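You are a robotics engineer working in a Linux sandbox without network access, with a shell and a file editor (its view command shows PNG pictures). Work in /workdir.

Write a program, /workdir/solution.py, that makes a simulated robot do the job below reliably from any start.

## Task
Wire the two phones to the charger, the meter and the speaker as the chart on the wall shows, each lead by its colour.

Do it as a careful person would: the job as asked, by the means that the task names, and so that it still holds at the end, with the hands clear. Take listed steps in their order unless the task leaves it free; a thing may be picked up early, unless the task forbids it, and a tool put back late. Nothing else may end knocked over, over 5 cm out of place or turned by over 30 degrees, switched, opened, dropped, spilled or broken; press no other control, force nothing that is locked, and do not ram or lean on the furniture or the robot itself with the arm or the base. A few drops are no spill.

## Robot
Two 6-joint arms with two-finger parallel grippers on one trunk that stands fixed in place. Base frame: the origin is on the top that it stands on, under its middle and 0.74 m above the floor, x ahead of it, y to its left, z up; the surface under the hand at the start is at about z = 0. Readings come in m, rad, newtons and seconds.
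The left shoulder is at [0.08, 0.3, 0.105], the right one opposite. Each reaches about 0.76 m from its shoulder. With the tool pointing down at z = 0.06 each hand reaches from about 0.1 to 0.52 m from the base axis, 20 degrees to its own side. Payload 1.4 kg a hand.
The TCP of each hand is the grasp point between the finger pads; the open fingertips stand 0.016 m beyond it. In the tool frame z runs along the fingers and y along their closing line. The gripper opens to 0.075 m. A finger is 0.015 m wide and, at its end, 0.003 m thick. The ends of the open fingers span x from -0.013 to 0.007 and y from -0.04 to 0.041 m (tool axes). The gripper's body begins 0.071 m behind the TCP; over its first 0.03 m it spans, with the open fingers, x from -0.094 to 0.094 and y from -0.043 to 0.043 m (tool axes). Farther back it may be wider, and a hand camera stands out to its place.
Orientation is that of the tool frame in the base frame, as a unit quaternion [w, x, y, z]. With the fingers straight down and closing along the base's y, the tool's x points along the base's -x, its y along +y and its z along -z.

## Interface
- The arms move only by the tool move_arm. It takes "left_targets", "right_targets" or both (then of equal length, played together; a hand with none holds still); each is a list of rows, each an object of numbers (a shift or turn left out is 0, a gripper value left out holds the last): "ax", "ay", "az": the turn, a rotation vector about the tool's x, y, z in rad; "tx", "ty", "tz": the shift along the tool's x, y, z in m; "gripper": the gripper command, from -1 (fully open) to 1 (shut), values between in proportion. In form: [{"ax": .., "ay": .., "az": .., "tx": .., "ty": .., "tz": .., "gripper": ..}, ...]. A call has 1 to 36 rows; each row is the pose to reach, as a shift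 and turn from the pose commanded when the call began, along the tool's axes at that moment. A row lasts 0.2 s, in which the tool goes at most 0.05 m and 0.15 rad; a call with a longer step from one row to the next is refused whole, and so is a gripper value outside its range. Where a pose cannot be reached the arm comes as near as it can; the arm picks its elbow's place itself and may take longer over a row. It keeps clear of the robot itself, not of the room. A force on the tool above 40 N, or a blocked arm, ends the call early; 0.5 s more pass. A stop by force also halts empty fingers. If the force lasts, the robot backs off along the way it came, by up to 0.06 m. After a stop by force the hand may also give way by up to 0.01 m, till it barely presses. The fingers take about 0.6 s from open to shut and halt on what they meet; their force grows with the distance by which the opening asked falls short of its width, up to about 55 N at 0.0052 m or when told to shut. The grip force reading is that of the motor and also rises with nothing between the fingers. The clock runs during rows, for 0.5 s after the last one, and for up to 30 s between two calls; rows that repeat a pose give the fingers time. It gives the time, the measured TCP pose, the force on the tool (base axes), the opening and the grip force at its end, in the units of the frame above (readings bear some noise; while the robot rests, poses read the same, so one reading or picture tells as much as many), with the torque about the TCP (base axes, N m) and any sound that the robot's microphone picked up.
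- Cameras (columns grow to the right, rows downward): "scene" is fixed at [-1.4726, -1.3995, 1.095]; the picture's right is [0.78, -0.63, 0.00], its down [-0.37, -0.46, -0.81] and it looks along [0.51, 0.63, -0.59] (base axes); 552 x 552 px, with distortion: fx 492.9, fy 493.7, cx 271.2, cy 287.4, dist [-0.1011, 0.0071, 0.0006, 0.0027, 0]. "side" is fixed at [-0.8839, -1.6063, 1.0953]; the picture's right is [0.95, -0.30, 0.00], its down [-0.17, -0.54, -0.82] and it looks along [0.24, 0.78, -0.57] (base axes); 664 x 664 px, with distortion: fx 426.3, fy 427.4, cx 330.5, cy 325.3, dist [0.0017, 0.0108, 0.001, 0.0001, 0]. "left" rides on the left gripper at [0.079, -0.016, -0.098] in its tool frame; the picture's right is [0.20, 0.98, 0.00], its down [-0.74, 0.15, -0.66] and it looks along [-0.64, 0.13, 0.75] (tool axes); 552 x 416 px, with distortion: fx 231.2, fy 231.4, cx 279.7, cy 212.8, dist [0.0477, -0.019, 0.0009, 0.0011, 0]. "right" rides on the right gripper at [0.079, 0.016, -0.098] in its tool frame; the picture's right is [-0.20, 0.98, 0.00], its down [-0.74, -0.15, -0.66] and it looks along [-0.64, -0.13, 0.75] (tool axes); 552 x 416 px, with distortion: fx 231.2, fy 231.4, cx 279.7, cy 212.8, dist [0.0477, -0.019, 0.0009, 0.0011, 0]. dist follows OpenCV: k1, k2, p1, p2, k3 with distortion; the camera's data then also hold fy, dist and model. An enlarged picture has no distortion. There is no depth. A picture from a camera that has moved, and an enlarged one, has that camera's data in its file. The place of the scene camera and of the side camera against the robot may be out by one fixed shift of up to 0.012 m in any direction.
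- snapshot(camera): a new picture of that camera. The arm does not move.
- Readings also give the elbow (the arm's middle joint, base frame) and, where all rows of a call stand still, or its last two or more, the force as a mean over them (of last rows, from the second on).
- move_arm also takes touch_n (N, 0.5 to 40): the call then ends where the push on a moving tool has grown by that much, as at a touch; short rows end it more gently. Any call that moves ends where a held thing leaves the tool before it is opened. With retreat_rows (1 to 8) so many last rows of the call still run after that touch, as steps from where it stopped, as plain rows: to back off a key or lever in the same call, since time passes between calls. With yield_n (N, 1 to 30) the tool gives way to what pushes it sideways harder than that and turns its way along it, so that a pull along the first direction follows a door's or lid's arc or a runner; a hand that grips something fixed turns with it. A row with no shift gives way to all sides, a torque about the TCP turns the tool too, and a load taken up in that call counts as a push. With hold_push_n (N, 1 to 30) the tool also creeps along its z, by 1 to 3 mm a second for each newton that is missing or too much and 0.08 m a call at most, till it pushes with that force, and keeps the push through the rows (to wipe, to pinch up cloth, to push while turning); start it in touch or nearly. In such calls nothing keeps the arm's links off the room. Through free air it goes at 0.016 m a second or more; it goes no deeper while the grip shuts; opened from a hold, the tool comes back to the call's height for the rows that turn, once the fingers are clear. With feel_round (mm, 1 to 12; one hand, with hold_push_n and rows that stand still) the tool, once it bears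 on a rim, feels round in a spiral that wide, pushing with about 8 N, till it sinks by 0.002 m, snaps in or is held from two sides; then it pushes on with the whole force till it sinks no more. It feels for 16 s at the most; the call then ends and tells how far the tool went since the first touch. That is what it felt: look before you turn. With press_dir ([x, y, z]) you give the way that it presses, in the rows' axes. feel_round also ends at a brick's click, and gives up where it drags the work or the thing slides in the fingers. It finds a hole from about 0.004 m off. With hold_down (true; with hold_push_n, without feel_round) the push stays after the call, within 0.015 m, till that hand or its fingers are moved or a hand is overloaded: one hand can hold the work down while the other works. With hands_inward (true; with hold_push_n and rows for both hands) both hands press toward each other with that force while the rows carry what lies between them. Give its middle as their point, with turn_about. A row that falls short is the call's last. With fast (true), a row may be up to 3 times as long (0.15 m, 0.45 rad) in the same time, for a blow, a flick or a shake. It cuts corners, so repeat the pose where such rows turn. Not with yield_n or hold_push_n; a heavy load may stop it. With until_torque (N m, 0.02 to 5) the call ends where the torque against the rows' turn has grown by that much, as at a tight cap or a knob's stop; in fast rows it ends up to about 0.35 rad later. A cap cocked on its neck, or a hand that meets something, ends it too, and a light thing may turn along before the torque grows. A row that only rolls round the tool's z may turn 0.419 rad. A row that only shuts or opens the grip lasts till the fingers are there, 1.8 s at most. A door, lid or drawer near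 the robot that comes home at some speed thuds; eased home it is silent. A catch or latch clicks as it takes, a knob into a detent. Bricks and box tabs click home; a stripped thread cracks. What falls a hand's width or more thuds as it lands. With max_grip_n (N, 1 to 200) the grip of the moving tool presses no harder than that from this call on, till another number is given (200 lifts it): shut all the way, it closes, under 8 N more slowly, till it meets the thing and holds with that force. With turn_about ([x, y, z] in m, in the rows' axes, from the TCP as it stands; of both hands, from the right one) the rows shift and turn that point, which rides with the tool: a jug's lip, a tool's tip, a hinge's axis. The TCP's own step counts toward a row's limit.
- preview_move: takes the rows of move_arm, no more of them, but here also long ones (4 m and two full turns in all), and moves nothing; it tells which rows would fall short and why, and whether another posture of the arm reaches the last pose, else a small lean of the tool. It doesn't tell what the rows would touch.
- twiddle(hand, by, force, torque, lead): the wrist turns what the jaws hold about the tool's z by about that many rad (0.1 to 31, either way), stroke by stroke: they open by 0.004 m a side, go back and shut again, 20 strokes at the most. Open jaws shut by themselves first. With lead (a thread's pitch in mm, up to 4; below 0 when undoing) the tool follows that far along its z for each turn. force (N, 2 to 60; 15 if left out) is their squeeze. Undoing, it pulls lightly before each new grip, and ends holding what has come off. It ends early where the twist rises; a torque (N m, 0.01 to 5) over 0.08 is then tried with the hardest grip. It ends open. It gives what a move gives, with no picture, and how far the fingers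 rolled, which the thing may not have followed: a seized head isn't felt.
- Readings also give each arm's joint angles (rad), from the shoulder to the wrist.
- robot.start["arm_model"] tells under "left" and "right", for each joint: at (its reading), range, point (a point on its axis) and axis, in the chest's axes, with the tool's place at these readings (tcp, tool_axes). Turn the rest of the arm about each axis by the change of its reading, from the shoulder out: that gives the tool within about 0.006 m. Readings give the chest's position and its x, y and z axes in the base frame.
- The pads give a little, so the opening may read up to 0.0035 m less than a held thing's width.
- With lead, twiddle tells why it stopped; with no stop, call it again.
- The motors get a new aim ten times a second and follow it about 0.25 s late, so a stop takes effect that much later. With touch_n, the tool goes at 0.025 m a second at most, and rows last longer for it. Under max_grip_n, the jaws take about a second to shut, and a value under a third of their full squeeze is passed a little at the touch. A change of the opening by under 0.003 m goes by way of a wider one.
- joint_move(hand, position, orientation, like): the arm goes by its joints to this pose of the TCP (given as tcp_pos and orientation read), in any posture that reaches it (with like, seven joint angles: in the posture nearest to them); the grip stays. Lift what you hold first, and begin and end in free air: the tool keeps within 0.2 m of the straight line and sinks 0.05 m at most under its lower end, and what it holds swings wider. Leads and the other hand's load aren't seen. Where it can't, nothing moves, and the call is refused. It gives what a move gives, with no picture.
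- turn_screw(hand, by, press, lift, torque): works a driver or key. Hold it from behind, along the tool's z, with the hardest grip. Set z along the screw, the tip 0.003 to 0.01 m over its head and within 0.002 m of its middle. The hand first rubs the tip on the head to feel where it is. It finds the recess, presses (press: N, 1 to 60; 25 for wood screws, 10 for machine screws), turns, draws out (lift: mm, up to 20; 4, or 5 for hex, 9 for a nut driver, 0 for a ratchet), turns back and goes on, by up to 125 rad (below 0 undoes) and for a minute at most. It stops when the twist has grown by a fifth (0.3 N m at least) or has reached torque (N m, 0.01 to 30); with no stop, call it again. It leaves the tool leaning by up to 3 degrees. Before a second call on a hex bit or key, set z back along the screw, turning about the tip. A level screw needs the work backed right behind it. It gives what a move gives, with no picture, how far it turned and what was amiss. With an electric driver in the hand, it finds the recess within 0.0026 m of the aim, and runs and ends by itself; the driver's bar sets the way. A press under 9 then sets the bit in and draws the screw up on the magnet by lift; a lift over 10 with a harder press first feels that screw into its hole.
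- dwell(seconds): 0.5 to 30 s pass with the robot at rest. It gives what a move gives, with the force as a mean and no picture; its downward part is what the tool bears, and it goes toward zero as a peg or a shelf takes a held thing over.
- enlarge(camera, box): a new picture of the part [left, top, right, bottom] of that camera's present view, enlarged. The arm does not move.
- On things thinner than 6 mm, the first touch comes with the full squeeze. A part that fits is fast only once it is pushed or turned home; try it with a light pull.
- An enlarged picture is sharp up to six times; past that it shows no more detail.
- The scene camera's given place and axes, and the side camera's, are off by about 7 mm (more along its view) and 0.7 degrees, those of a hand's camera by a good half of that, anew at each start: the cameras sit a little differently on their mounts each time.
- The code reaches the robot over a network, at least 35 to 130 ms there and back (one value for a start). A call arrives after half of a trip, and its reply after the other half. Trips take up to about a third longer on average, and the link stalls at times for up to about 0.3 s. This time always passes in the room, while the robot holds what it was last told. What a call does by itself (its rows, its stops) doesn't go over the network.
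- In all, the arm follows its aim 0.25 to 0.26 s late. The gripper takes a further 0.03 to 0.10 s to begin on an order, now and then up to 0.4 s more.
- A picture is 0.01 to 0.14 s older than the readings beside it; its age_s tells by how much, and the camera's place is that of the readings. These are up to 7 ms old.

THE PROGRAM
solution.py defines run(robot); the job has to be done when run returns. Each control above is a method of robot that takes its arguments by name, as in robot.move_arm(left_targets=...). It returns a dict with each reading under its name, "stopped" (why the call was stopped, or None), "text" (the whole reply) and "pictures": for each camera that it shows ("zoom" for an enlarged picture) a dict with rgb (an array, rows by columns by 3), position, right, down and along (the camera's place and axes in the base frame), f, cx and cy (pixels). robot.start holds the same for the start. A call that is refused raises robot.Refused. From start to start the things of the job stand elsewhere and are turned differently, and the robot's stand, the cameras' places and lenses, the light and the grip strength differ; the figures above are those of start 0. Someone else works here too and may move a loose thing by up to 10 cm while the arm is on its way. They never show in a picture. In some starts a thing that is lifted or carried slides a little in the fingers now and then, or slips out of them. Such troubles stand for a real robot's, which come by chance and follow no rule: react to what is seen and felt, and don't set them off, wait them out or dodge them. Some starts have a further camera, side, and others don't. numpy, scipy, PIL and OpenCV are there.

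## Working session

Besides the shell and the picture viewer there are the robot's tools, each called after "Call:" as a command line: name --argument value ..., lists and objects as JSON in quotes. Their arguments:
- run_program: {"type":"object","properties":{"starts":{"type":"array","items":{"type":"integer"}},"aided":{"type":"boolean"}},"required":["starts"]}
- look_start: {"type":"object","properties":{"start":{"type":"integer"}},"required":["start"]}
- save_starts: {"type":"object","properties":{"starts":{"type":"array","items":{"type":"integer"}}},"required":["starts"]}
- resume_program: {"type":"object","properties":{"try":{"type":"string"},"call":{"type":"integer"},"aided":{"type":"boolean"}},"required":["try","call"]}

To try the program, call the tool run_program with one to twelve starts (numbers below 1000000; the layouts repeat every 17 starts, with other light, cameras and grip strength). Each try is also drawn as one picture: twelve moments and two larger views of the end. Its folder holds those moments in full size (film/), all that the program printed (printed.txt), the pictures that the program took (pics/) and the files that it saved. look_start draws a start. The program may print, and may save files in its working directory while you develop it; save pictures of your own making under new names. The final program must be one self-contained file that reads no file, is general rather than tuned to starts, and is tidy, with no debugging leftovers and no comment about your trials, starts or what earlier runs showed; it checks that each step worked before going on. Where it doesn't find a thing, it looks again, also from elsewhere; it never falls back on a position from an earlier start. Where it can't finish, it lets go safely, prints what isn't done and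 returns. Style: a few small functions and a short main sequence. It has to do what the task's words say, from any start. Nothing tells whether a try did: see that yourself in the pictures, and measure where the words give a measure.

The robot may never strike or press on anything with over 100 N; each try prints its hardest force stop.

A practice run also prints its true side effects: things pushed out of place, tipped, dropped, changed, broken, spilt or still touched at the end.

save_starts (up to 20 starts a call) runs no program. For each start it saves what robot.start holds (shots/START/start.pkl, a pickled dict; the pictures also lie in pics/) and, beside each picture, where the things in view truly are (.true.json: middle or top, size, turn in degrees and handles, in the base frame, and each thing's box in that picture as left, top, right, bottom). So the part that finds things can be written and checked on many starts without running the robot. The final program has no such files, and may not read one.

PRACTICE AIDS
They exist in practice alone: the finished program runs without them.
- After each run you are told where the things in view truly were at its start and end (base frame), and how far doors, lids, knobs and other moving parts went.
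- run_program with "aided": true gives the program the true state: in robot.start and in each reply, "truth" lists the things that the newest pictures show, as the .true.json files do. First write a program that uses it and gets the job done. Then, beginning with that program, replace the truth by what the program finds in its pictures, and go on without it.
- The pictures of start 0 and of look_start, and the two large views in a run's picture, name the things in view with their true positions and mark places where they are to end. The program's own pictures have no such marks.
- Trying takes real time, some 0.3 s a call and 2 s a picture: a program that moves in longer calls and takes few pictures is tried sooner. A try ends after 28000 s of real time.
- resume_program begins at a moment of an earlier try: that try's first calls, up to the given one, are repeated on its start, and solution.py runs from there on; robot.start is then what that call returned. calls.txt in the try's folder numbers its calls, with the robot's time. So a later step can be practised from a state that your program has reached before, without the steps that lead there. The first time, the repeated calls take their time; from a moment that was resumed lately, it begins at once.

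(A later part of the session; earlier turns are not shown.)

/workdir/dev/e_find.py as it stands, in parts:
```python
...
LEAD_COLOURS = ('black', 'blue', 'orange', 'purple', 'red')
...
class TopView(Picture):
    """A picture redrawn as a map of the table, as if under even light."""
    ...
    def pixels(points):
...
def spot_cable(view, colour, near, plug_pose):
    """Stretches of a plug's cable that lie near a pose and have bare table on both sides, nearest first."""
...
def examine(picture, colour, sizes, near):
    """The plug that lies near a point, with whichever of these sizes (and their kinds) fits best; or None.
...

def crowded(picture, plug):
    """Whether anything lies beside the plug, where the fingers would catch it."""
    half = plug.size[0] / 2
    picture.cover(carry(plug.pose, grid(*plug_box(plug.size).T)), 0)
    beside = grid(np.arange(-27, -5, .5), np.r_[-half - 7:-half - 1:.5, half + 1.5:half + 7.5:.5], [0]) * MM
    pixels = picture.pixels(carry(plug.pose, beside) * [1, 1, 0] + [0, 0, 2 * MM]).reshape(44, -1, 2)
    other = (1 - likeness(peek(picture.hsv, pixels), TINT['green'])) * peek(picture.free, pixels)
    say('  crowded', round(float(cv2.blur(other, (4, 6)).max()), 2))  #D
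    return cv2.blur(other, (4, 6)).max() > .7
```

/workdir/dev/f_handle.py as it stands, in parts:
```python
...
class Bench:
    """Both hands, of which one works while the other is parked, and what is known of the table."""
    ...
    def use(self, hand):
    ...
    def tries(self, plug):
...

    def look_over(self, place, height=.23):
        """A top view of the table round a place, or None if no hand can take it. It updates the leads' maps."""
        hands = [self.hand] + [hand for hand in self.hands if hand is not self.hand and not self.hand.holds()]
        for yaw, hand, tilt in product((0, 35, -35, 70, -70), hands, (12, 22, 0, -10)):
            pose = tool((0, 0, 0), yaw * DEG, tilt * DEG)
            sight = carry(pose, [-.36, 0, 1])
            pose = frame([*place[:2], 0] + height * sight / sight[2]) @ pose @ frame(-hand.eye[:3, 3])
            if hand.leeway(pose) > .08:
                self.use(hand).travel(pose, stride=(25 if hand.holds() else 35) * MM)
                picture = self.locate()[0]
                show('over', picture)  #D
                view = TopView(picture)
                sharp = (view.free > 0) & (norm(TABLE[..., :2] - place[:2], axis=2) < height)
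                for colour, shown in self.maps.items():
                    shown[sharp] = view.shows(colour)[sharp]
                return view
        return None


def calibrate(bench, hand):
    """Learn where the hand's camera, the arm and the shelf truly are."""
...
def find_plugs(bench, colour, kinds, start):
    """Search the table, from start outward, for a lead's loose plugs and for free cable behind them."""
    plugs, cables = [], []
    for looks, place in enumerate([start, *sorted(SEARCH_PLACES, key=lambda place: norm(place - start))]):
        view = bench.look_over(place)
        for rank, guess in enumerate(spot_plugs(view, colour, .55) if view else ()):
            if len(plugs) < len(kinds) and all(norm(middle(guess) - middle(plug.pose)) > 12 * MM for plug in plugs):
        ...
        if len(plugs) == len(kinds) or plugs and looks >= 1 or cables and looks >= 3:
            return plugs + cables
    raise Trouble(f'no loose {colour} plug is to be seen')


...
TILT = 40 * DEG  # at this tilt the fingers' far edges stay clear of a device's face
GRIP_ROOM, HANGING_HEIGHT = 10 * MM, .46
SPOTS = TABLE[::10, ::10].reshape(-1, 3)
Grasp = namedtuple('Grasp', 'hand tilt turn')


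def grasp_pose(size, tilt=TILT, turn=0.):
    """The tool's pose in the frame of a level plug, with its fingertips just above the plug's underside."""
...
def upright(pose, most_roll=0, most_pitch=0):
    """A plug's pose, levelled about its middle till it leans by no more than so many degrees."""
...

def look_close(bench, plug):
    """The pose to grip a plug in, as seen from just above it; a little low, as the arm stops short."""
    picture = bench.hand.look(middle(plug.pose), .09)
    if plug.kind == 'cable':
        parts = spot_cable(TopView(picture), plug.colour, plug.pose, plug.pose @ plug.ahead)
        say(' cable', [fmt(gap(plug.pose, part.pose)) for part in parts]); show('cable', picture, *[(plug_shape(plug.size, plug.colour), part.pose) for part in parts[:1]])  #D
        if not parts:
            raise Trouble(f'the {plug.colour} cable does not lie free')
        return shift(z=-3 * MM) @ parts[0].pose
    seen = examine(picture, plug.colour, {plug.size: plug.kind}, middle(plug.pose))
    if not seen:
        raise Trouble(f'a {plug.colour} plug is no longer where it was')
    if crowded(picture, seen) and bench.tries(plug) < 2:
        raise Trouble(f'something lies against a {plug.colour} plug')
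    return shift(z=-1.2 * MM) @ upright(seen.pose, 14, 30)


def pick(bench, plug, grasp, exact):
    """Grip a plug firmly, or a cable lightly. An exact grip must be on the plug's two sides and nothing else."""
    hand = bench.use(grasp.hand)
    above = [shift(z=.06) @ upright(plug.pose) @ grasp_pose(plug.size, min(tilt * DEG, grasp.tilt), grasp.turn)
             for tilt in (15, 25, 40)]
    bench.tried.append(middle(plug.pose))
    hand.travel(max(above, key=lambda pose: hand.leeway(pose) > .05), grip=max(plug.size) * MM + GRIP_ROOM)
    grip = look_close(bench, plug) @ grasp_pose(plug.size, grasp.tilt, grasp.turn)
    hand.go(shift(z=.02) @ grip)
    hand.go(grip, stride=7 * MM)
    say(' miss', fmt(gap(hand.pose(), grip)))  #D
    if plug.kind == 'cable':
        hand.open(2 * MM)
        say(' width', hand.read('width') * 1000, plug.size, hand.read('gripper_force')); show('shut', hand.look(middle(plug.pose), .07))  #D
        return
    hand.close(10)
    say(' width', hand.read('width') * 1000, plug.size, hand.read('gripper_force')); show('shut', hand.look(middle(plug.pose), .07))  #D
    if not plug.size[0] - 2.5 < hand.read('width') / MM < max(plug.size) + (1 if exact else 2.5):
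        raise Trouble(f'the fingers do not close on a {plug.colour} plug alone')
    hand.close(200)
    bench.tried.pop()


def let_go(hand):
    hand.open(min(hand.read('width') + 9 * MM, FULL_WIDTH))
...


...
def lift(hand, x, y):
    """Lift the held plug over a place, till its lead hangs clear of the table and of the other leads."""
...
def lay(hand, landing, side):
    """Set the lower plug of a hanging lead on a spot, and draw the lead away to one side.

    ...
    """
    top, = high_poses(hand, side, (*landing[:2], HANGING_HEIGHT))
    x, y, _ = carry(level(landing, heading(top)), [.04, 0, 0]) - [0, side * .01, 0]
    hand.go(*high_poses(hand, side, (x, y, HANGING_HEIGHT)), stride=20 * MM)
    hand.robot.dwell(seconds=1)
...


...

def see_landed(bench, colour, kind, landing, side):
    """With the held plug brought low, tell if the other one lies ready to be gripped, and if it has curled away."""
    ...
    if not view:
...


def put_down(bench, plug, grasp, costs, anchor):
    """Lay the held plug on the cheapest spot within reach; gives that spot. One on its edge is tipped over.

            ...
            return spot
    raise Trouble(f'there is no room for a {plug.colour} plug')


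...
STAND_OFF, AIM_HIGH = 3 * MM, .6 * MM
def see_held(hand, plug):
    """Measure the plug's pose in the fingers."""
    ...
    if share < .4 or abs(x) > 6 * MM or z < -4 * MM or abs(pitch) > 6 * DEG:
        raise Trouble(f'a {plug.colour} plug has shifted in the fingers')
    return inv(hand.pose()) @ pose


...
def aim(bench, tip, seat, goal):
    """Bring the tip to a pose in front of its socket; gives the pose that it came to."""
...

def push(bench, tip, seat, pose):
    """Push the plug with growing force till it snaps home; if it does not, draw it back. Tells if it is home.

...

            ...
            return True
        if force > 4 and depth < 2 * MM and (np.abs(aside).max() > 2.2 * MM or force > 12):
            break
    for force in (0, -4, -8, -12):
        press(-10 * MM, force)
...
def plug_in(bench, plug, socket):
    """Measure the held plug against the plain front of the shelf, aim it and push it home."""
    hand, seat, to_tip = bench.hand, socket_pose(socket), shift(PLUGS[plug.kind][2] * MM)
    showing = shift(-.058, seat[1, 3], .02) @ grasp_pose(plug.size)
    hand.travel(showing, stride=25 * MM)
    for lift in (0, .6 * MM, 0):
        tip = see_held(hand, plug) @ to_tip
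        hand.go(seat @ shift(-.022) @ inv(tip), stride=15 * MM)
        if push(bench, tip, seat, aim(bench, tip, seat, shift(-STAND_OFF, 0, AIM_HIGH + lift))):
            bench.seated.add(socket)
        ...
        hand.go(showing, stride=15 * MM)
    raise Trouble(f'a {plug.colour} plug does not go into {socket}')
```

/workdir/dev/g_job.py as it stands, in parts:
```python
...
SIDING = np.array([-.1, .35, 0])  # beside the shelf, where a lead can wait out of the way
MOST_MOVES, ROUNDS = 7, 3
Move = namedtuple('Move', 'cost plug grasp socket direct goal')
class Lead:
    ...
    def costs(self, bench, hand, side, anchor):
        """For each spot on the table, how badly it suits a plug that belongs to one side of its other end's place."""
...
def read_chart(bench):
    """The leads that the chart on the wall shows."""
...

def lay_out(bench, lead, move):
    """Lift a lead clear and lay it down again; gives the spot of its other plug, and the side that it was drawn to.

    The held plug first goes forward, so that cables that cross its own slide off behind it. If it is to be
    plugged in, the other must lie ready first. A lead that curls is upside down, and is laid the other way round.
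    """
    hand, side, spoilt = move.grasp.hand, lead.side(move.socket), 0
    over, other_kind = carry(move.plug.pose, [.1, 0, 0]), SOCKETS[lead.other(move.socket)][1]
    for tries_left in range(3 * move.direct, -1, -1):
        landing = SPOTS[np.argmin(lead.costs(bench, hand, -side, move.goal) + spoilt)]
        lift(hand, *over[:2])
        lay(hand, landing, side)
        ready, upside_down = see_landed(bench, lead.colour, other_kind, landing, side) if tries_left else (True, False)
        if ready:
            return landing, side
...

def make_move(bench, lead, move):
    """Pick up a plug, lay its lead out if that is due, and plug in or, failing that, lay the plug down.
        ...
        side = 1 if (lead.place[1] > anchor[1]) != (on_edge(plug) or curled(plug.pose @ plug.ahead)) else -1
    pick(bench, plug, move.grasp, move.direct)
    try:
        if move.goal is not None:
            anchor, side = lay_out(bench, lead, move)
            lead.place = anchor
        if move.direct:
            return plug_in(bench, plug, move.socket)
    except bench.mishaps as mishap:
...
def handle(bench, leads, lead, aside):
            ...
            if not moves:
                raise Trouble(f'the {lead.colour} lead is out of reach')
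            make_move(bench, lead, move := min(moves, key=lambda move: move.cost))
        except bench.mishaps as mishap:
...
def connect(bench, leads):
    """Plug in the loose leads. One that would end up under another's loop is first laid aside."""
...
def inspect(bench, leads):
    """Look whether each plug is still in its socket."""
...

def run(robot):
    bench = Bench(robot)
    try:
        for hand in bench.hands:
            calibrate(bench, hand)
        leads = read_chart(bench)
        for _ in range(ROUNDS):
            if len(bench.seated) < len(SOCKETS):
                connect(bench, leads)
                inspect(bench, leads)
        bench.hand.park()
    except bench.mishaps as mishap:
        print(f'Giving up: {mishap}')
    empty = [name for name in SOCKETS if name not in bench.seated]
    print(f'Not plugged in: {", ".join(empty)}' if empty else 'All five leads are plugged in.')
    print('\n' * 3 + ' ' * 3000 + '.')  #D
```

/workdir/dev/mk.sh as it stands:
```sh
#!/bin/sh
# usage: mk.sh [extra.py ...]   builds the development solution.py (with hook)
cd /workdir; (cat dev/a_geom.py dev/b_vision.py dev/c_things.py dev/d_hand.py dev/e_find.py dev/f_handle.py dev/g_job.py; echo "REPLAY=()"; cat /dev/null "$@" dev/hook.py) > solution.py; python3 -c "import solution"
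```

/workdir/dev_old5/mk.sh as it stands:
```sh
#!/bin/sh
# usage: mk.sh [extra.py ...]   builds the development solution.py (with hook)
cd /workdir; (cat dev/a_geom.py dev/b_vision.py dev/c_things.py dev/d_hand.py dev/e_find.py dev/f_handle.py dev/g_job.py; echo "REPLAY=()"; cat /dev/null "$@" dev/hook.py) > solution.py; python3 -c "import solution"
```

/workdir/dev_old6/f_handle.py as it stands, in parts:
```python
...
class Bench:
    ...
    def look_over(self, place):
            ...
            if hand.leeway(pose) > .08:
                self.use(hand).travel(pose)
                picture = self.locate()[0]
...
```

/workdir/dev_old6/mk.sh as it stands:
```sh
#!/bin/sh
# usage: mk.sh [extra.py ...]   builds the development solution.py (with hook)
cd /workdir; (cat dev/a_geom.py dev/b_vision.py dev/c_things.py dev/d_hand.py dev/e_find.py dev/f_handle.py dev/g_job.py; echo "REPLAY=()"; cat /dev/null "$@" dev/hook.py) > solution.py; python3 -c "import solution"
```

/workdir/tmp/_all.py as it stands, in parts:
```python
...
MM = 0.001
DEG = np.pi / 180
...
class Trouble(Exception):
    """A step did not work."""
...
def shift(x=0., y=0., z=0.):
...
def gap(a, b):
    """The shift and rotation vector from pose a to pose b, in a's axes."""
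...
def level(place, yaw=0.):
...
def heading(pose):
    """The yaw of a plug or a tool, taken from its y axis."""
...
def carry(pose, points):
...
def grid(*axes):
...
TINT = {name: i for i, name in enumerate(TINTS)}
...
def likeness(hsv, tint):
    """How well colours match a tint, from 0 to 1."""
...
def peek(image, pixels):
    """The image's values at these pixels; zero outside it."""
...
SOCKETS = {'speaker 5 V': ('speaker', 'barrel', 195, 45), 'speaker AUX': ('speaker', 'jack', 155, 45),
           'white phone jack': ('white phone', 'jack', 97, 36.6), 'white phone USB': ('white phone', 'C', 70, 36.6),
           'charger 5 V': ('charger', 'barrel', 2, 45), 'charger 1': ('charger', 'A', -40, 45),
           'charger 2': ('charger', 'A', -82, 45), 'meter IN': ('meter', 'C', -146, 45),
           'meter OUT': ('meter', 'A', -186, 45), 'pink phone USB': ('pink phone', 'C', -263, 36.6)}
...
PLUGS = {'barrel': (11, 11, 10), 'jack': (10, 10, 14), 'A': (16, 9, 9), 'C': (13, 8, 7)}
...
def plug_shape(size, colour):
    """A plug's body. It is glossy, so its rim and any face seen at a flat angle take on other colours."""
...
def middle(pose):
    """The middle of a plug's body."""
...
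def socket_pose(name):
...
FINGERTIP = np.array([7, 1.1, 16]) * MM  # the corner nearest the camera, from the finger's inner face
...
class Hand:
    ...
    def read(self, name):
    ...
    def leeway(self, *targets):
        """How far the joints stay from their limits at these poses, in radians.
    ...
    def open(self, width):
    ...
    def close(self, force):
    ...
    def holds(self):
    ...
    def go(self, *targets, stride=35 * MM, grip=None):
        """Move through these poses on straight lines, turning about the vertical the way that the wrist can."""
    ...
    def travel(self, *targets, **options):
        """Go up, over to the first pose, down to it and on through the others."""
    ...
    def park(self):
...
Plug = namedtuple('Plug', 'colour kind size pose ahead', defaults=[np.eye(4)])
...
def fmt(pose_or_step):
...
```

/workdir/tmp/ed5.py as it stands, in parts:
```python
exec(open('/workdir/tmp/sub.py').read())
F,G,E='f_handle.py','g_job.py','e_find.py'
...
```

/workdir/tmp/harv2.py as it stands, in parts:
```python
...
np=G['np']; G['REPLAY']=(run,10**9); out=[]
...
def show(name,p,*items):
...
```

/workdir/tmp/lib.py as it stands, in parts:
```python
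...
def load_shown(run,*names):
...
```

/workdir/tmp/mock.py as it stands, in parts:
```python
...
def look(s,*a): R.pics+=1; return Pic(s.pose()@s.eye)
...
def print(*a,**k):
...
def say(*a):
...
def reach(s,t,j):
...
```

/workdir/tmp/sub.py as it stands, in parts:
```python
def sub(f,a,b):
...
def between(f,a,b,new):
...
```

View /workdir/tmp/m.jpg

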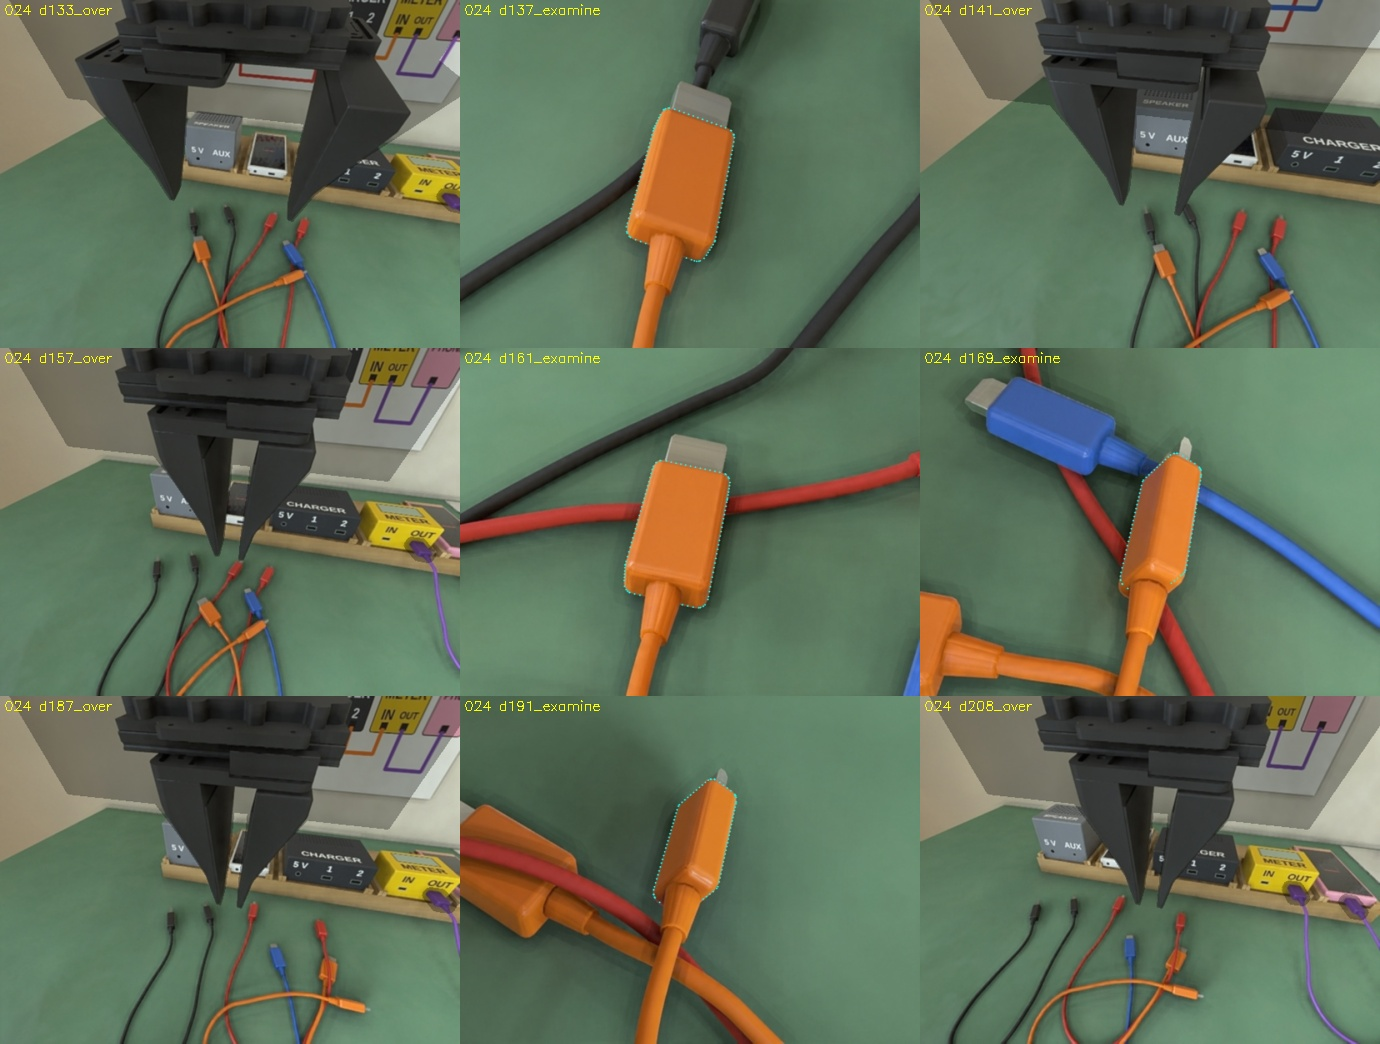

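```bash
cd /workdir && cp -r dev dev_old7 && cat > tmp/ed.py <<'EOF'
exec(open('/workdir/tmp/sub.py').read())
between('f_handle.py','def see_landed(','def put_down(','')
sub('f_handle.py','''    x, y, _ = carry(level(landing, heading(top)), [.04, 0, 0]) - [0, side * .01, 0]
''','''    x, y, _ = carry(level(landing, heading(top)), [.04, 0, 0]) - [.012, side * .007, 0]
''')
sub('f_handle.py','''    def look_over(self, place, height=.23):
        """A top view of the table round a place, or None if no hand can take it. It updates the leads' maps."""
        hands = [self.hand] + [hand for hand in self.hands if hand is not self.hand and not self.hand.holds()]
''','''    def look_over(self, place, height=.23):
        """A top view of the table round a place, or None if no hand can take it. It updates the leads' maps."""
        hands = sorted(self.hands, key=lambda hand: hand is not self.hand)
''')
sub('f_handle.py','''.travel(pose, stride=(25 if hand.holds() else 35) * MM)''','''.travel(pose)''')
between('f_handle.py','def look_close(','def let_go(','''def look_close(bench, plug):
    """The pose to grip a plug in, as seen from just above it, and how much higher what lies beside it makes that."""
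    picture = bench.hand.look(middle(plug.pose), .09)
    if plug.kind == 'cable':
        parts = spot_cable(TopView(picture), plug.colour, plug.pose, plug.pose @ plug.ahead)
        say(' cable', [fmt(gap(plug.pose, part.pose)) for part in parts]); show('cable', picture, *[(plug_shape(plug.size, plug.colour), part.pose) for part in parts[:1]])  #D
        if not parts:
            raise Trouble(f'the {plug.colour} cable does not lie free')
        return shift(z=-3 * MM) @ parts[0].pose, 0
    seen = examine(picture, plug.colour, {plug.size: plug.kind}, middle(plug.pose))
    if not seen:
        raise Trouble(f'one {plug.colour} plug is no longer where it was')
    if covered(picture, seen) and bench.tries(plug) < 3:
        raise Trouble(f'another lead lies across one {plug.colour} plug')
    pose = upright(seen.pose, 14, 30)
    fingertips = carry(pose @ grasp_pose(plug.size), FINGERTIP * [1, 0, 1])[2]
    return shift(z=-SHORTFALL) @ pose, max(OVER_CABLES - fingertips, 0) * crowded(picture, seen)


def pick(bench, plug, grasp):
    """Grip a plug firmly, or a cable lightly. Tells if the grip is good enough to push the plug in."""
    hand = bench.use(grasp.hand)
    above = [shift(z=.06) @ upright(plug.pose) @ grasp_pose(plug.size, min(tilt * DEG, grasp.tilt), grasp.turn)
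             for tilt in (15, 25, 40)]
    bench.tried.append(middle(plug.pose))
    hand.travel(max(above, key=lambda pose: hand.leeway(pose) > .05), grip=max(plug.size) * MM + GRIP_ROOM)
    pose, higher = look_close(bench, plug)
    grip = shift(z=higher) @ pose @ grasp_pose(plug.size, grasp.tilt, grasp.turn)
    hand.go(shift(z=.02) @ grip)
    hand.go(grip, stride=7 * MM)
    say(' miss', fmt(gap(hand.pose(), grip)), 'higher', round(higher * 1000, 1))  #D
    if plug.kind == 'cable':
        hand.open(2 * MM)
        say(' width', hand.read('width') * 1000, plug.size, hand.read('gripper_force')); show('shut', hand.look(middle(plug.pose), .07))  #D
        return False
    hand.close(10)
    width = hand.read('width') / MM
    say(' width', width, plug.size, hand.read('gripper_force')); show('shut', hand.look(middle(plug.pose), .07))  #D
    if not plug.size[0] - 2.5 < width < max(plug.size) + 2.5:
        raise Trouble(f'the fingers do not close on one {plug.colour} plug alone')
    hand.close(200)
    bench.tried.pop()
    return higher < MM and width < plug.size[0] + 1


''')
sub('f_handle.py','''GRIP_ROOM, HANGING_HEIGHT = 10 * MM, .46
''','''GRIP_ROOM, HANGING_HEIGHT = 10 * MM, .46
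SHORTFALL = 1.2 * MM  # the arm stops about so far above its aim
OVER_CABLES = 3.5 * MM  # fingertips at this height pass over a cable that lies on the table
''')
sub('f_handle.py','''        if force > 4 and depth < 2 * MM and (np.abs(aside).max() > 2.2 * MM or force > 12):
            break
''','''        if depth > length + 3 * MM or force > 4 and depth < 2 * MM and (np.abs(aside).max() > 2.2 * MM or force > 12):
            break
''')
sub('f_handle.py','def push(bench, tip, seat, pose):','def push(bench, tip, length, seat, pose):')
sub('f_handle.py','''    hand, seat, to_tip = bench.hand, socket_pose(socket), shift(PLUGS[plug.kind][2] * MM)
''','''    hand, seat, length = bench.hand, socket_pose(socket), PLUGS[plug.kind][2] * MM
''')
sub('f_handle.py','''    for lift in (0, .6 * MM, 0):
        tip = see_held(hand, plug) @ to_tip
''','''    for higher in (0, .6 * MM, 0):
        tip = see_held(hand, plug) @ shift(length)
''')
sub('f_handle.py','''push(bench, tip, seat, aim(bench, tip, seat, shift(-STAND_OFF, 0, AIM_HIGH + lift)))''','''push(bench, tip, length, seat, aim(bench, tip, seat, shift(-STAND_OFF, 0, AIM_HIGH + higher)))''')
sub('f_handle.py',"f'a {plug.colour} plug has shifted","f'one {plug.colour} plug has shifted")
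sub('f_handle.py',"f'there is no room for a {plug.colour} plug'","f'there is no room for one {plug.colour} plug'")
sub('f_handle.py',"f'a {plug.colour} plug does not go into {socket}'","f'the {plug.colour} plug does not go into {socket}'")
sub('f_handle.py','''            return plugs + cables
    raise Trouble(f'no loose {colour} plug is to be seen')
''','''            break
    return plugs + cables
''')
sub('e_find.py','''def crowded(picture, plug):''','''def covered(picture, plug):
    """Whether another lead lies across the plug."""
    top = grid(np.arange(-28, -6, .5), np.arange(-3, 3.5, .5), [plug.size[1] / 2]) * MM
    hsv = peek(picture.hsv, picture.pixels(carry(plug.pose, top)).reshape(44, -1, 2))
    say('  covered', {c: round(float(cv2.blur(likeness(hsv, TINT[c]), (5, 5)).max()), 2) for c in LEAD_COLOURS if c != plug.colour})  #D
    return any(cv2.blur(likeness(hsv, TINT[colour]), (5, 5)).max() > .7 for colour in {*LEAD_COLOURS} - {plug.colour})


def crowded(picture, plug):''')
between('g_job.py','def lay_out(','def make_move(','''def lay_out(bench, lead, move):
    """Lift a lead clear and lay it down again; gives the spot of its other plug.

    The held plug first goes forward, so that cables that cross its own slide off behind it.
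    """
    hand, side = move.grasp.hand, lead.side(move.socket)
    landing = SPOTS[np.argmin(lead.costs(bench, hand, -side, move.goal))]
    say('LAID', side, landing[:2] * 1000)  #D
    lift(hand, *carry(move.plug.pose, [.1, 0, 0])[:2])
    lay(hand, landing, side)
    return landing


''')
sub('g_job.py','''    pick(bench, plug, move.grasp, move.direct)
    try:
        if move.goal is not None:
            anchor, side = lay_out(bench, lead, move)
            lead.place = anchor
        if move.direct:
''','''    exact = pick(bench, plug, move.grasp)
    try:
        if move.goal is not None:
            lead.place = anchor = lay_out(bench, lead, move)
        if move.direct and exact:
''')
sub('g_job.py','''                raise Trouble(f'the {lead.colour} lead is out of reach')
''','''                return print(f'No loose {lead.colour} plug is in sight and within reach.')
''')
sub('g_job.py','MOST_MOVES, ROUNDS = 7, 3','MOST_MOVES, ROUNDS = 10, 3')
between('g_job.py','def run(robot):','    empty = [','''def run(robot):
    bench, leads = Bench(robot), None
    for _ in range(ROUNDS):
        try:
            for hand in bench.hands * (not leads):
                calibrate(bench, hand)
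            leads = leads or read_chart(bench)
            connect(bench, leads)
            inspect(bench, leads)
        except bench.mishaps as mishap:
            print(f'Starting over: {mishap}')
        if len(bench.seated) == len(SOCKETS):
            break
    with suppress(*bench.mishaps):
        bench.hand.park()
''')
EOF
cat tmp/sub.py; python3 tmp/ed.py && sh dev/mk.sh && cat tmp/mock.py | head -80; cat tmp/harv2.py
```

```text
def sub(f,a,b):
    f='/workdir/dev/'+f.split('/')[-1]
    s=open(f).read(); assert s.count(a)==1,(f,a,s.count(a)); open(f,'w').write(s.replace(a,b))
def between(f,a,b,new):
    f='/workdir/dev/'+f.split('/')[-1]
    s=open(f).read(); i=s.index(a); j=s.index(b,i+1); open(f,'w').write(s[:i]+new+s[j:])
exec(open('/workdir/tmp/lib.py').read())
import json,glob
VERB=len(sys.argv)>1
def layout(s):
    things={}
    for f in glob.glob(f'shots/{s}/pics/*.true.json'):
        for t in json.load(open(f))['things']: things[(t['name'],tuple(t['centre']))]=t
    ref={'test speaker':(.035,.175),'charge meter':(.03,-.166),'pink phone':(.067,-.263),'bench charger':(.045,-.04)}
    o=[np.array(t['centre'][:2])-ref[t['name']] for t in things.values() if t['name'] in ref][0]
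    P={}
    for c in LEAD_COLOURS:
        L=[t for t in things.values() if t['name']==c+' lead']
        if L:
            k=np.array(L[0]['corners'])[:,:2]-o; k=k[np.argsort(k[:,0])]; d=unit(k[2:].mean(0)-k[:2].mean(0)); m=k[2:].mean(0)+.022*d
            n=np.array([-d[1],d[0]]); P[c]=[level([*(m+sg*.027*n),.005],np.arctan2(d[1],d[0]))@frame(-MIDDLE) for sg in (1,-1)]
        else:
            y={'blue':-.265,'orange':.08}[c]; P[c]=[level([-.12,y+sg*.027,.005]) for sg in (1,-1)]
    return o,P
COL=dict(zip(SOCKETS,('red','black','black','blue','red','blue','orange','orange','purple','purple')))
class Mock:
    Refused=KeyError
    def __init__(s,start): s.start=start; s.r=dict(start); s.t=0; s.calls=0; s.pics=0; s.lim=9
    def move_arm(s,max_grip_n=None,**k):
        (key,rows),=k.items(); side=key.split('_')[0]; h=H[side]; assert 1<=len(rows)<=36
        base=h.reading(); last=np.eye(4); q=h.joints()
        for r in rows:
            p=nudge(np.array([r[k] for k in ROW_KEYS])); g=gap(last,p); assert norm(g[:3])<.05 and norm(g[3:])<.15,g; last=p
            q=h.solve(base@p,lambda j:h.forward(j)[0],q); s.lim=min(s.lim,*(q-h.limits[:,0]),*(h.limits[:,1]-q))
            if 'gripper' in r: s.r[side+'_width']=(1-r['gripper'])/2*.075 or W['size'][0]*MM-.0005
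        p=base@last; s.r=dict(s.r); s.r[side+'_tcp_pos']=p[:3,3]; s.r[side+'_orientation']=np.roll(Rotation.from_matrix(p[:3,:3]).as_quat(),1)
        s.r[side+'_joint angles']=np.insert(q,2,0); s.t+=.2*len(rows)+.7; s.r['clock']=round(s.t); s.r['stopped']=None; s.calls+=1
        return s.r
class Pic:
    def __init__(s,pose): s.pose=pose; s.free=np.zeros((4,4),np.float32); s.hsv=np.zeros((4,4,3),np.float32)
    def cover(s,*a): pass
    def pixels(s,p): return p[...,:2]*0
    def match(s,*a): return [1]
def look(s,*a): R.pics+=1; return Pic(s.pose()@s.eye)
Hand.look=look; Hand.hide_fingers=lambda s,p,*a:p; Hand.calibrate_eye=lambda s:None
see_shelf=lambda h,p:True; show=lambda *a:None; chart_colours=lambda p:tuple(COL.values())
LOG=[]
Mock.dwell=lambda s,**k:s.r
_pr=print
def print(*a,**k):
    if not (a and str(a[0]).startswith(("\n","All five"))): _pr(*a,**k)
def say(*a):
    if a[0] in('MOVE','PUT','ORDER'): LOG.append(a)
    if VERB and a[0] in('MOVE','PUT','ORDER','SEATED','WAY','LAID'): print(*a)
def px(p): return tuple(((np.array(p)[:2]-TABLE[0,0,:2])/MM).astype(int)[::-1].tolist())
_TV=TopView
class TopView:
    pixels=staticmethod(_TV.pixels)
    def __init__(s,p): s.pose=p.pose; s.free=np.ones(TABLE.shape[:2])
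    def shows(s,c):
        m=np.zeros(TABLE.shape[:2],np.float32); ends=[]
        for n in SOCKETS:
            if COL[n]==c:
                w=socket_pose(n) if n in B.seated else W[n]
                cv2.line(m,px(carry(w,[0,0,0])),px(carry(w,[-.18,0,0])),1,4); cv2.line(m,px(carry(w,[0,0,0])),px(carry(w,[-.026,0,0])),1,12); ends.append(px(carry(w,[-.19,0,0])))
        cv2.line(m,*ends,1,4); return m
def spot_plugs(p,c,least): return [W[n] for n in SOCKETS if COL[n]==c and n not in B.seated]
def spot_cable(*a): return []
def examine(p,c,kinds,near):
    n=min((n for n in SOCKETS if COL[n]==c and n not in B.seated),key=lambda n:norm(middle(W[n])-near)); k=SOCKETS[n][1]; return Plug(c,k,PLUGS[k][:2],W[n])
def fit(shape,pics,prior,*a): return prior,None,1.
crowded=lambda *a:False
inspect=lambda *a:None
_push=push
def push(bench,tip,seat,pose):
    def loc(*a):
        bench.hand.heard='snap'; p=bench.hand.look(); p.pose=shift(.004)@p.pose; return p,True
    bench.locate=loc; ok=_push(bench,tip,seat,pose); del bench.locate; return ok
_mp=make_move
def make_move(bench,lead,m):
    W['size']=m.plug.size; W['m']=(lead,m)
    _mp(bench,lead,m); W[m.socket]=level([*W.get('spot',(0,0))[:2],.004])@frame(-MIDDLE)
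_pd=put_down
def put_down(*a):
    W['spot']=_pd(*a); return W['spot']
_lay=lay
# replays a run offline with its own solution.py and stores the pictures given to show() (overs, examine, plug, shut ...)
import sys,os,pickle,io,contextlib,time
run=os.path.abspath(sys.argv[1]); d='/tmp/hv_'+os.path.basename(run); os.makedirs(d,exist_ok=True); os.chdir(d)
G={'__name__':'x'}; exec(compile(open(run+'/solution.py').read(),'s','exec'),G)
np=G['np']; G['REPLAY']=(run,10**9); out=[]
Pic=G['Picture']; init=Pic.__init__
def init2(s,shot,pose,gains): init(s,shot,pose,gains); s.n=len(G['REC'].log); s.gains=gains
Pic.__init__=init2
def show(name,p,*items):
    L=sys._getframe(1).f_locals
    out.append(dict(name=name,n=p.n,pose=p.pose.copy(),gains=p.gains,free=np.packbits(p.free>.5),poses=[i[1] for i in items],
        args={k:(tuple(L[k]) if k=='plug' else L[k]) for k in ('colour','kinds','sizes','near','plug') if k in L}))
G['show']=show; t=time.time()
try:
    with contextlib.redirect_stdout(io.StringIO()): G['run'](None)
except SystemExit: pass
pickle.dump(out,open(run+'/shown.pkl','wb')); print(os.path.basename(run),len(out),len(G['REC'].log),round(time.time()-t))
```

```bash
cd /workdir && sed -i 's/^crowded=lambda \*a:False/crowded=covered=lambda *a:False/; s/def push(bench,tip,seat,pose)/def push(bench,tip,length,seat,pose)/; s/_push(bench,tip,seat,pose)/_push(bench,tip,length,seat,pose)/' tmp/mock.py; sed -n 80,120p tmp/mock.py; cat > tmp/cov.py <<'EOF'
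exec(open('/workdir/tmp/lib.py').read())
say=lambda *a:None; show=lambda *a:None
import glob
rows=[]
for r in sorted(glob.glob('runs/02[0-4]*/shown.pkl')):
    run=r.split('/')[1]
    for p in load_shown(run,'examine'):
        a=p.info['args']
        if not p.info['poses'] or len(a.get('sizes',[0,0]))!=1: continue
        size=list(a['sizes'])[0]; plug=Plug(a['colour'],'A',size,p.info['poses'][0])
        top = grid(np.arange(-28, -6, .5), np.arange(-3, 3.5, .5), [plug.size[1] / 2]) * MM
        hsv = peek(p.hsv, p.pixels(carry(plug.pose, top)).reshape(44, -1, 2))
        v=max((round(float(cv2.blur(likeness(hsv, TINT[c]), (5, 5)).max()), 2),c) for c in LEAD_COLOURS if c != plug.colour)
        rows.append((v,run,p.n,plug.colour))
print(len(rows))
for r in sorted(rows)[::-1][:16]: print(r)
EOF
python3 tmp/cov.py
```

```text
_lay=lay
def lay(hand,landing,side):
    _lay(hand,landing,side); lead,m=W['m']; W[lead.other(m.socket)]=level([*landing[:2],.004],-side*.6)@frame(-MIDDLE); LOG.append(('LAY',landing*1000))
_hp=high_poses
def high_poses(hand,side,*places):
    p=_hp(hand,side,*places)
    if len(p)<len(places): print('   no high pose',hand.side,side,np.array(places)+hand.errors[18:])
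    say('WAY',side,[(round(heading(q)/DEG),round(np.arccos(-q[2,2])/DEG)) for q in p])
    return p
_reach=Hand.reach
def reach(s,t,j):
    try: return _reach(s,t,j)
    except Trouble:
        print("   REACH",[f.name+":%d"%f.lineno for f in traceback.extract_stack()[-5:-1]],s.side,fmt(t),j.round(2),"from",fmt(s.pose()),"leeway",s.leeway(t)); raise
Hand.reach=reach
_B=Bench.__init__
def init(s,robot):
    global H,B; _B(s,robot); H={h.side:h for h in s.hands}; B=s
    for h in s.hands: h.errors[18:20]=O
Bench.__init__=init
VERB=len(sys.argv)==2
for s in map(int,sys.argv[1:] or range(17)):
    O,P=layout(s); W={}
    for c in P:
        for n,p in zip([n for n in SOCKETS if COL[n]==c],P[c]): W[n]=p
    R=Mock(pickle.load(open(f'shots/{s}/start.pkl','rb'))); LOG.clear(); t=time.time(); _main(R)
    print(s,'t',round(R.t),'calls',R.calls,'pics',R.pics,'lim %.2f'%R.lim,'cpu %.0f'%(time.time()-t),' '.join((a[1][:3]+('' if a[5] else '>')+a[6][0]+('' if a[10] is None else '%s%s'%(SOCKETS[a[2]][1][0],a[9][5:]))) if a[0]=='MOVE' else '(%d,%d,%d)'%(a[1][0],a[1][1],a[2]) if a[0]=='PUT' else '<%d,%d>'%tuple(a[1][:2]) if a[0]=='LAY' else '|' for a in LOG))
118
((1.0, 'red'), '022_start41', 321, 'purple')
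((0.94, 'black'), '023_start42', 589, 'red')
((0.84, 'orange'), '023_start34', 594, 'purple')
((0.68, 'black'), '023_start42', 543, 'red')
((0.27, 'black'), '023_start42', 544, 'red')
((0.24, 'blue'), '023_start63', 561, 'red')
((0.16, 'orange'), '023_start63', 587, 'red')
((0.15, 'black'), '023_start63', 285, 'orange')
((0.14, 'purple'), '022_start41', 204, 'red')
((0.14, 'black'), '022_start46', 409, 'red')
((0.12, 'purple'), '023_start63', 585, 'red')
((0.08, 'purple'), '023_start63', 401, 'red')
((0.08, 'blue'), '022_start41', 184, 'red')
((0.07, 'orange'), '022_start41', 191, 'red')
((0.05, 'black'), '022_start41', 486, 'purple')
((0.02, 'red'), '023_start63', 301, 'orange')
```

```bash
cd /workdir && R=runs/023_start42; python3 tmp/mm.py tmp/m.jpg 3 400 $R/d543_examine.jpg $R/d589_examine.jpg $R/d544_examine.jpg; timeout 500 python3 tmp/mock.py 0 7 12 2>&1 | cut -c1-400
```

```text
0 t 579 calls 235 pics 134 lim 0.08 cpu 25 | ora>lA0.88 <-120,310> (-120,390,0) | blalj0.03 <-120,180> blal | redrb0.08 <-120,60> redl | pur>lA0.95 <-130,250> (-80,340,0) | blurA0.02 <-120,50> blur | oralA0.00 <-120,-160> orar | pur>lC1.24 <-120,30> (-120,-110,0) purrA0.90 <-120,-270> purr
7 t 509 calls 216 pics 126 lim 0.07 cpu 21 | ora>lA0.84 <-120,310> (-120,390,0) | bla>lj0.93 <-120,180> (-120,100,0) blalj0.03 <-120,180> blal | redlb0.10 <-120,50> redl | blulA0.02 <-120,50> blul | purrA0.00 <-120,-270> purr | oralA0.03 <-120,-140> oral
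12 t 438 calls 187 pics 113 lim 0.02 cpu 17 | purrA0.00 <-120,-270> purr | oralC0.13 <-120,-70> oral | blalj0.06 <-90,170> blal | redrb0.07 <-120,50> redl | blurA0.02 <-120,50> blul
```

View /workdir/tmp/m.jpg

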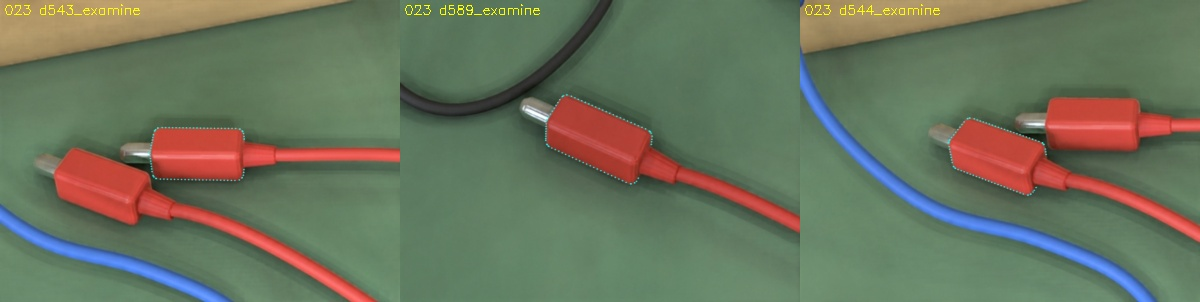

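```bash
cd /workdir && sed -i 's/np.arange(-28, -6, .5), np.arange(-3, 3.5, .5)/np.arange(-25, -6, .5), np.arange(-3, 3.5, .5)/; s/carry(plug.pose, top)).reshape(44, -1, 2)/carry(plug.pose, top)).reshape(38, -1, 2)/' dev/e_find.py tmp/cov.py && python3 tmp/cov.py | head -6 && sh dev/mk.sh
```

```text
118
((1.0, 'red'), '022_start41', 321, 'purple')
((0.2, 'orange'), '023_start34', 594, 'purple')
((0.02, 'black'), '023_start42', 831, 'blue')
((0.0, 'red'), '023_start63', 703, 'orange')
((0.0, 'red'), '023_start63', 643, 'orange')
```

Call:
run_program --starts '[97,92,85,76]'

```text
start 97: the program ran to its end; ended at 750 s after 502 calls; force stops 0; side effects: none; picture: runs/025_start97/film.png
truly, at the start (base frame, m): black lead middle [0.227, 0.231, 0.002]; black plug middle [0.316, 0.272, 0.005], turned -66.0 degrees; black plug middle [0.341, 0.226, 0.005], turned -62.0 degrees; orange lead middle [0.186, 0.21, 0.006]; red lead middle [0.24, 0.166, 0.004]; red plug middle [0.339, 0.163, 0.006], turned -108.0 degrees; red plug middle [0.338, 0.117, 0.006], turned -109.0 degrees; purple lead middle [0.157, 0.004, 0.003]; blue lead middle [0.106, -0.069, 0.003]; blue plug middle [0.203, -0.118, 0.005], turned -104.0 degrees; test speaker middle [0.449, 0.275, 0.066], turned -90.0 degrees; guide disc middle [0.41, -0.335, 0.009], turned -90.0 degrees; lock knob middle [0.315, -0.38, 0.009], turned -90.0 degrees; white phone middle [0.481, 0.178, 0.038], turned -90.0 degrees; pink phone middle [0.481, -0.163, 0.038], turned -90.0 degrees; charge meter middle [0.444, -0.066, 0.052], turned -90.0 degrees
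truly, at the end (base frame, m): black lead middle [0.31, 0.257, 0.018]; black plug middle [0.402, 0.255, 0.046], turned -90.0 degrees; black plug middle [0.404, 0.197, 0.037], turned -90.0 degrees; orange lead middle [0.336, 0.022, 0.03]; red lead middle [0.311, 0.2, 0.025]; red plug middle [0.401, 0.295, 0.046], turned -90.0 degrees; red plug middle [0.402, 0.102, 0.046], turned -90.0 degrees; purple lead middle [0.302, -0.122, 0.021]; purple plug middle [0.401, -0.086, 0.046], turned -90.0 degrees; purple plug middle [0.399, -0.163, 0.038], turned -90.0 degrees; blue lead middle [0.303, 0.113, 0.021]; green swivel cap middle [0.258, -0.376, 0.007], turned -90.0 degrees; lock knob middle [0.315, -0.38, 0.009], turned -90.0 degrees; purple swivel cap middle [0.258, -0.328, 0.007], turned -90.0 degrees; red swivel cap middle [0.258, -0.28, 0.007], turned -90.0 degrees; guide disc middle [0.41, -0.335, 0.009], turned -90.0 degrees
                                                                                                                                                                                                                                                                                                                                                                                                                                                                                                                                                                                                                                                                                                                                                                                                                                                                                                                                                                                                                                                                                                                                                                                                                                                                                                                                                                                                                                                                                                              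                                                                                                                                                                                                                                                                                                                                                                                                                                                                                                                                                                                                                                                                                                                                                                                                                                                                                                                                                                                                                                                                                    .

start 92: the program ran to its end; ended at 786 s after 543 calls; force stops 0; side effects: none; picture: runs/025_start92/film.png
truly, at the start (base frame, m): black lead middle [0.193, 0.275, 0.003]; black plug middle [0.301, 0.287, 0.005], turned -99.0 degrees; orange lead middle [0.299, 0.226, 0.002]; orange plug middle [0.404, 0.235, 0.005], turned -100.0 degrees; orange plug middle [0.394, 0.182, 0.004], turned -100.0 degrees; red lead middle [0.283, 0.055, 0.003]; red plug middle [0.365, 0.121, 0.006], turned -68.0 degrees; red plug middle [0.39, 0.072, 0.006], turned -67.0 degrees; purple lead middle [0.26, 0.03, 0.003]; purple plug middle [0.362, 0.013, 0.005], turned -112.0 degrees; purple plug middle [0.342, -0.037, 0.004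], turned -111.0 degrees; blue lead middle [0.285, -0.111, 0.002]; blue plug middle [0.387, -0.089, 0.004], turned -93.0 degrees; blue plug middle [0.385, -0.143, 0.005], turned -93.0 degrees; test speaker middle [0.499, 0.325, 0.066], turned -90.0 degrees; lock knob middle [0.365, -0.33, 0.009], turned -90.0 degrees
truly, at the end (base frame, m): black lead middle [0.353, 0.272, 0.019]; black plug middle [0.454, 0.305, 0.046], turned -90.0 degrees; orange lead middle [0.353, 0.032, 0.023]; orange plug middle [0.452, 0.068, 0.046], turned -90.0 degrees; orange plug middle [0.45, 0.004, 0.046], turned -90.0 degrees; red lead middle [0.361, 0.249, 0.025]; red plug middle [0.452, 0.345, 0.046], turned -90.0 degrees; red plug middle [0.451, 0.152, 0.046], turned -90.0 degrees; purple lead middle [0.352, -0.072, 0.022]; purple plug middle [0.451, -0.036, 0.046], turned -90.0 degrees; purple plug middle [0.45, -0.113, 0.038], turned -90.0 degrees; blue lead middle [0.353, 0.166, 0.022]; blue plug middle [0.45, 0.22, 0.037], turned -90.0 degrees; orange swivel cap middle [0.26, -0.326, 0.007], turned -90.0 degrees; green swivel cap middle [0.308, -0.326, 0.007], turned -90.0 degrees; lock knob middle [0.365, -0.33, 0.009], turned -90.0 degrees
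                                                                                                                                                                                                                                                                                                                                                                                                                                                                                                                                                                                                                                                                                                                                                                                                                                                                                                                                                                                                                                                                                                                                                                                                                                                                                                                                                                                                                                                                                                                                                                                                                                                                                                                                                                                                                                                                                                                                                                                                                                                                                                                                                                                                                                                                                                                                                                                                                                                                                                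                                                                                                  .

start 85: the program ran to its end; ended at 880 s after 542 calls; force stops 0; side effects: none; picture: runs/025_start85/film.png
truly, at the start (base frame, m): black lead middle [0.278, 0.228, 0.002]; black plug middle [0.386, 0.232, 0.005], turned -102.0 degrees; black plug middle [0.374, 0.179, 0.005], turned -102.0 degrees; orange lead middle [0.263, 0.038, 0.002]; orange plug middle [0.35, 0.099, 0.005], turned -70.0 degrees; red lead middle [0.308, -0.079, 0.003]; red plug middle [0.413, -0.07, 0.006], turned -72.0 degrees; purple lead middle [0.187, -0.07, 0.002]; blue lead middle [0.271, -0.258, 0.002]; blue plug middle [0.375, -0.25, 0.004], turned -101.0 degrees; blue plug middle [0.367, -0.303, 0.005], turned -101.0 degrees; pink phone middle [0.531, -0.263, 0.038], turned -90.0 degrees; test speaker middle [0.499, 0.175, 0.066], turned -90.0 degrees; red swivel cap middle [0.308, -0.38, 0.007], turned -90.0 degrees; charge meter middle [0.494, -0.166, 0.052], turned -90.0 degrees; guide disc middle [0.46, -0.435, 0.009], turned -90.0 degrees
truly, at the end (base frame, m): black lead middle [0.352, 0.124, 0.02]; black plug middle [0.454, 0.155, 0.046], turned -90.0 degrees; black plug middle [0.454, 0.097, 0.038], turned -90.0 degrees; orange lead middle [0.353, -0.117, 0.024]; orange plug middle [0.451, -0.082, 0.046], turned -90.0 degrees; orange plug middle [0.45, -0.146, 0.046], turned -90.0 degrees; red lead middle [0.361, 0.096, 0.026]; purple lead middle [0.352, -0.222, 0.021]; purple plug middle [0.451, -0.186, 0.046], turned -90.0 degrees; purple plug middle [0.45, -0.264, 0.038], turned -90.0 degrees; blue lead middle [0.353, 0.018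, 0.021]; blue plug middle [0.45, 0.07, 0.038], turned -90.0 degrees; blue plug middle [0.45, -0.04, 0.046], turned -91.0 degrees; purple swivel cap middle [0.308, -0.428, 0.007], turned -90.0 degrees; blue swivel cap middle [0.26, -0.428, 0.007], turned -90.0 degrees; red swivel cap middle [0.308, -0.38, 0.007], turned -90.0 degrees
                                                                                                                                                                                                                                                                                                                                                                                                                                                                                                                                                                                                                                                                                                                                                                                                                                                                                                                                                                                                                                                                                                                                                                                                                                                                                                                                                                                                                                                                                                                                                                                                                                                                                                                                                                                                                                                                                                                                                                                                                                                                                                                                                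                                                                                                                                                                                                                                                                                                                                                                                                                                                  .

start 76: the program ran to its end; ended at 1420 s after 895 calls; force stops 0; side effects: none; picture: runs/025_start76/film.png
truly, at the start (base frame, m): black lead middle [0.283, 0.241, 0.002]; black plug middle [0.388, 0.266, 0.005], turned -91.0 degrees; black plug middle [0.387, 0.212, 0.005], turned -91.0 degrees; orange lead middle [0.271, 0.151, 0.002]; orange plug middle [0.376, 0.166, 0.005], turned -97.0 degrees; orange plug middle [0.369, 0.112, 0.004], turned -97.0 degrees; red lead middle [0.291, -0.025, 0.003]; red plug middle [0.397, -0.029, 0.006], turned -79.0 degrees; purple lead middle [0.286, -0.079, 0.003]; purple plug middle [0.389, -0.099, 0.005], turned -108.0 degrees; purple plug middle [0.369, -0.138, 0.004], turned -112.0 degrees; blue lead middle [0.325, -0.278, 0.002]; blue plug middle [0.421, -0.237, 0.004], turned -82.0 degrees; blue plug middle [0.43, -0.291, 0.005], turned -82.0 degrees; test speaker middle [0.499, 0.225, 0.066], turned -90.0 degrees; red swivel cap middle [0.308, -0.33, 0.007], turned -90.0 degrees
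truly, at the end (base frame, m): black lead middle [0.351, 0.174, 0.02]; black plug middle [0.454, 0.205, 0.046], turned -90.0 degrees; black plug middle [0.452, 0.146, 0.037], turned -90.0 degrees; orange lead middle [0.353, -0.066, 0.022]; orange plug middle [0.451, -0.032, 0.046], turned -90.0 degrees; orange plug middle [0.45, -0.097, 0.046], turned -90.0 degrees; red lead middle [0.382, 0.148, 0.033]; red plug middle [0.452, 0.245, 0.046], turned 90.0 degrees; red plug middle [0.452, 0.052, 0.046], turned 89.0 degrees; purple lead middle [0.314, -0.151, 0.015]; purple plug middle [0.451, -0.136, 0.046], turned -90.0 degrees; purple plug middle [0.358, -0.211, 0.007], turned 94.0 degrees; blue lead middle [0.353, 0.063, 0.021]; blue plug middle [0.45, 0.119, 0.037], turned -90.0 degrees; blue plug middle [0.451, 0.01, 0.046], turned -90.0 degrees; orange swivel cap middle [0.26, -0.426, 0.007], turned -90.0 degrees
                                                                                                                                                                                                                                                                                                                                                                                                                                                                                                                                                                                                                                                                                                                                                                                                                                                                                                                                                                                                                                                                                                                                                                                                                                                                                                                                                                                                                                                                                                                         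                                                                                                                                                                                                                                                                                                                                                                                                                                                                                                                                                                                                                                                                                                                                                                                                                                                                                                                                                                                                                                                                         .
```

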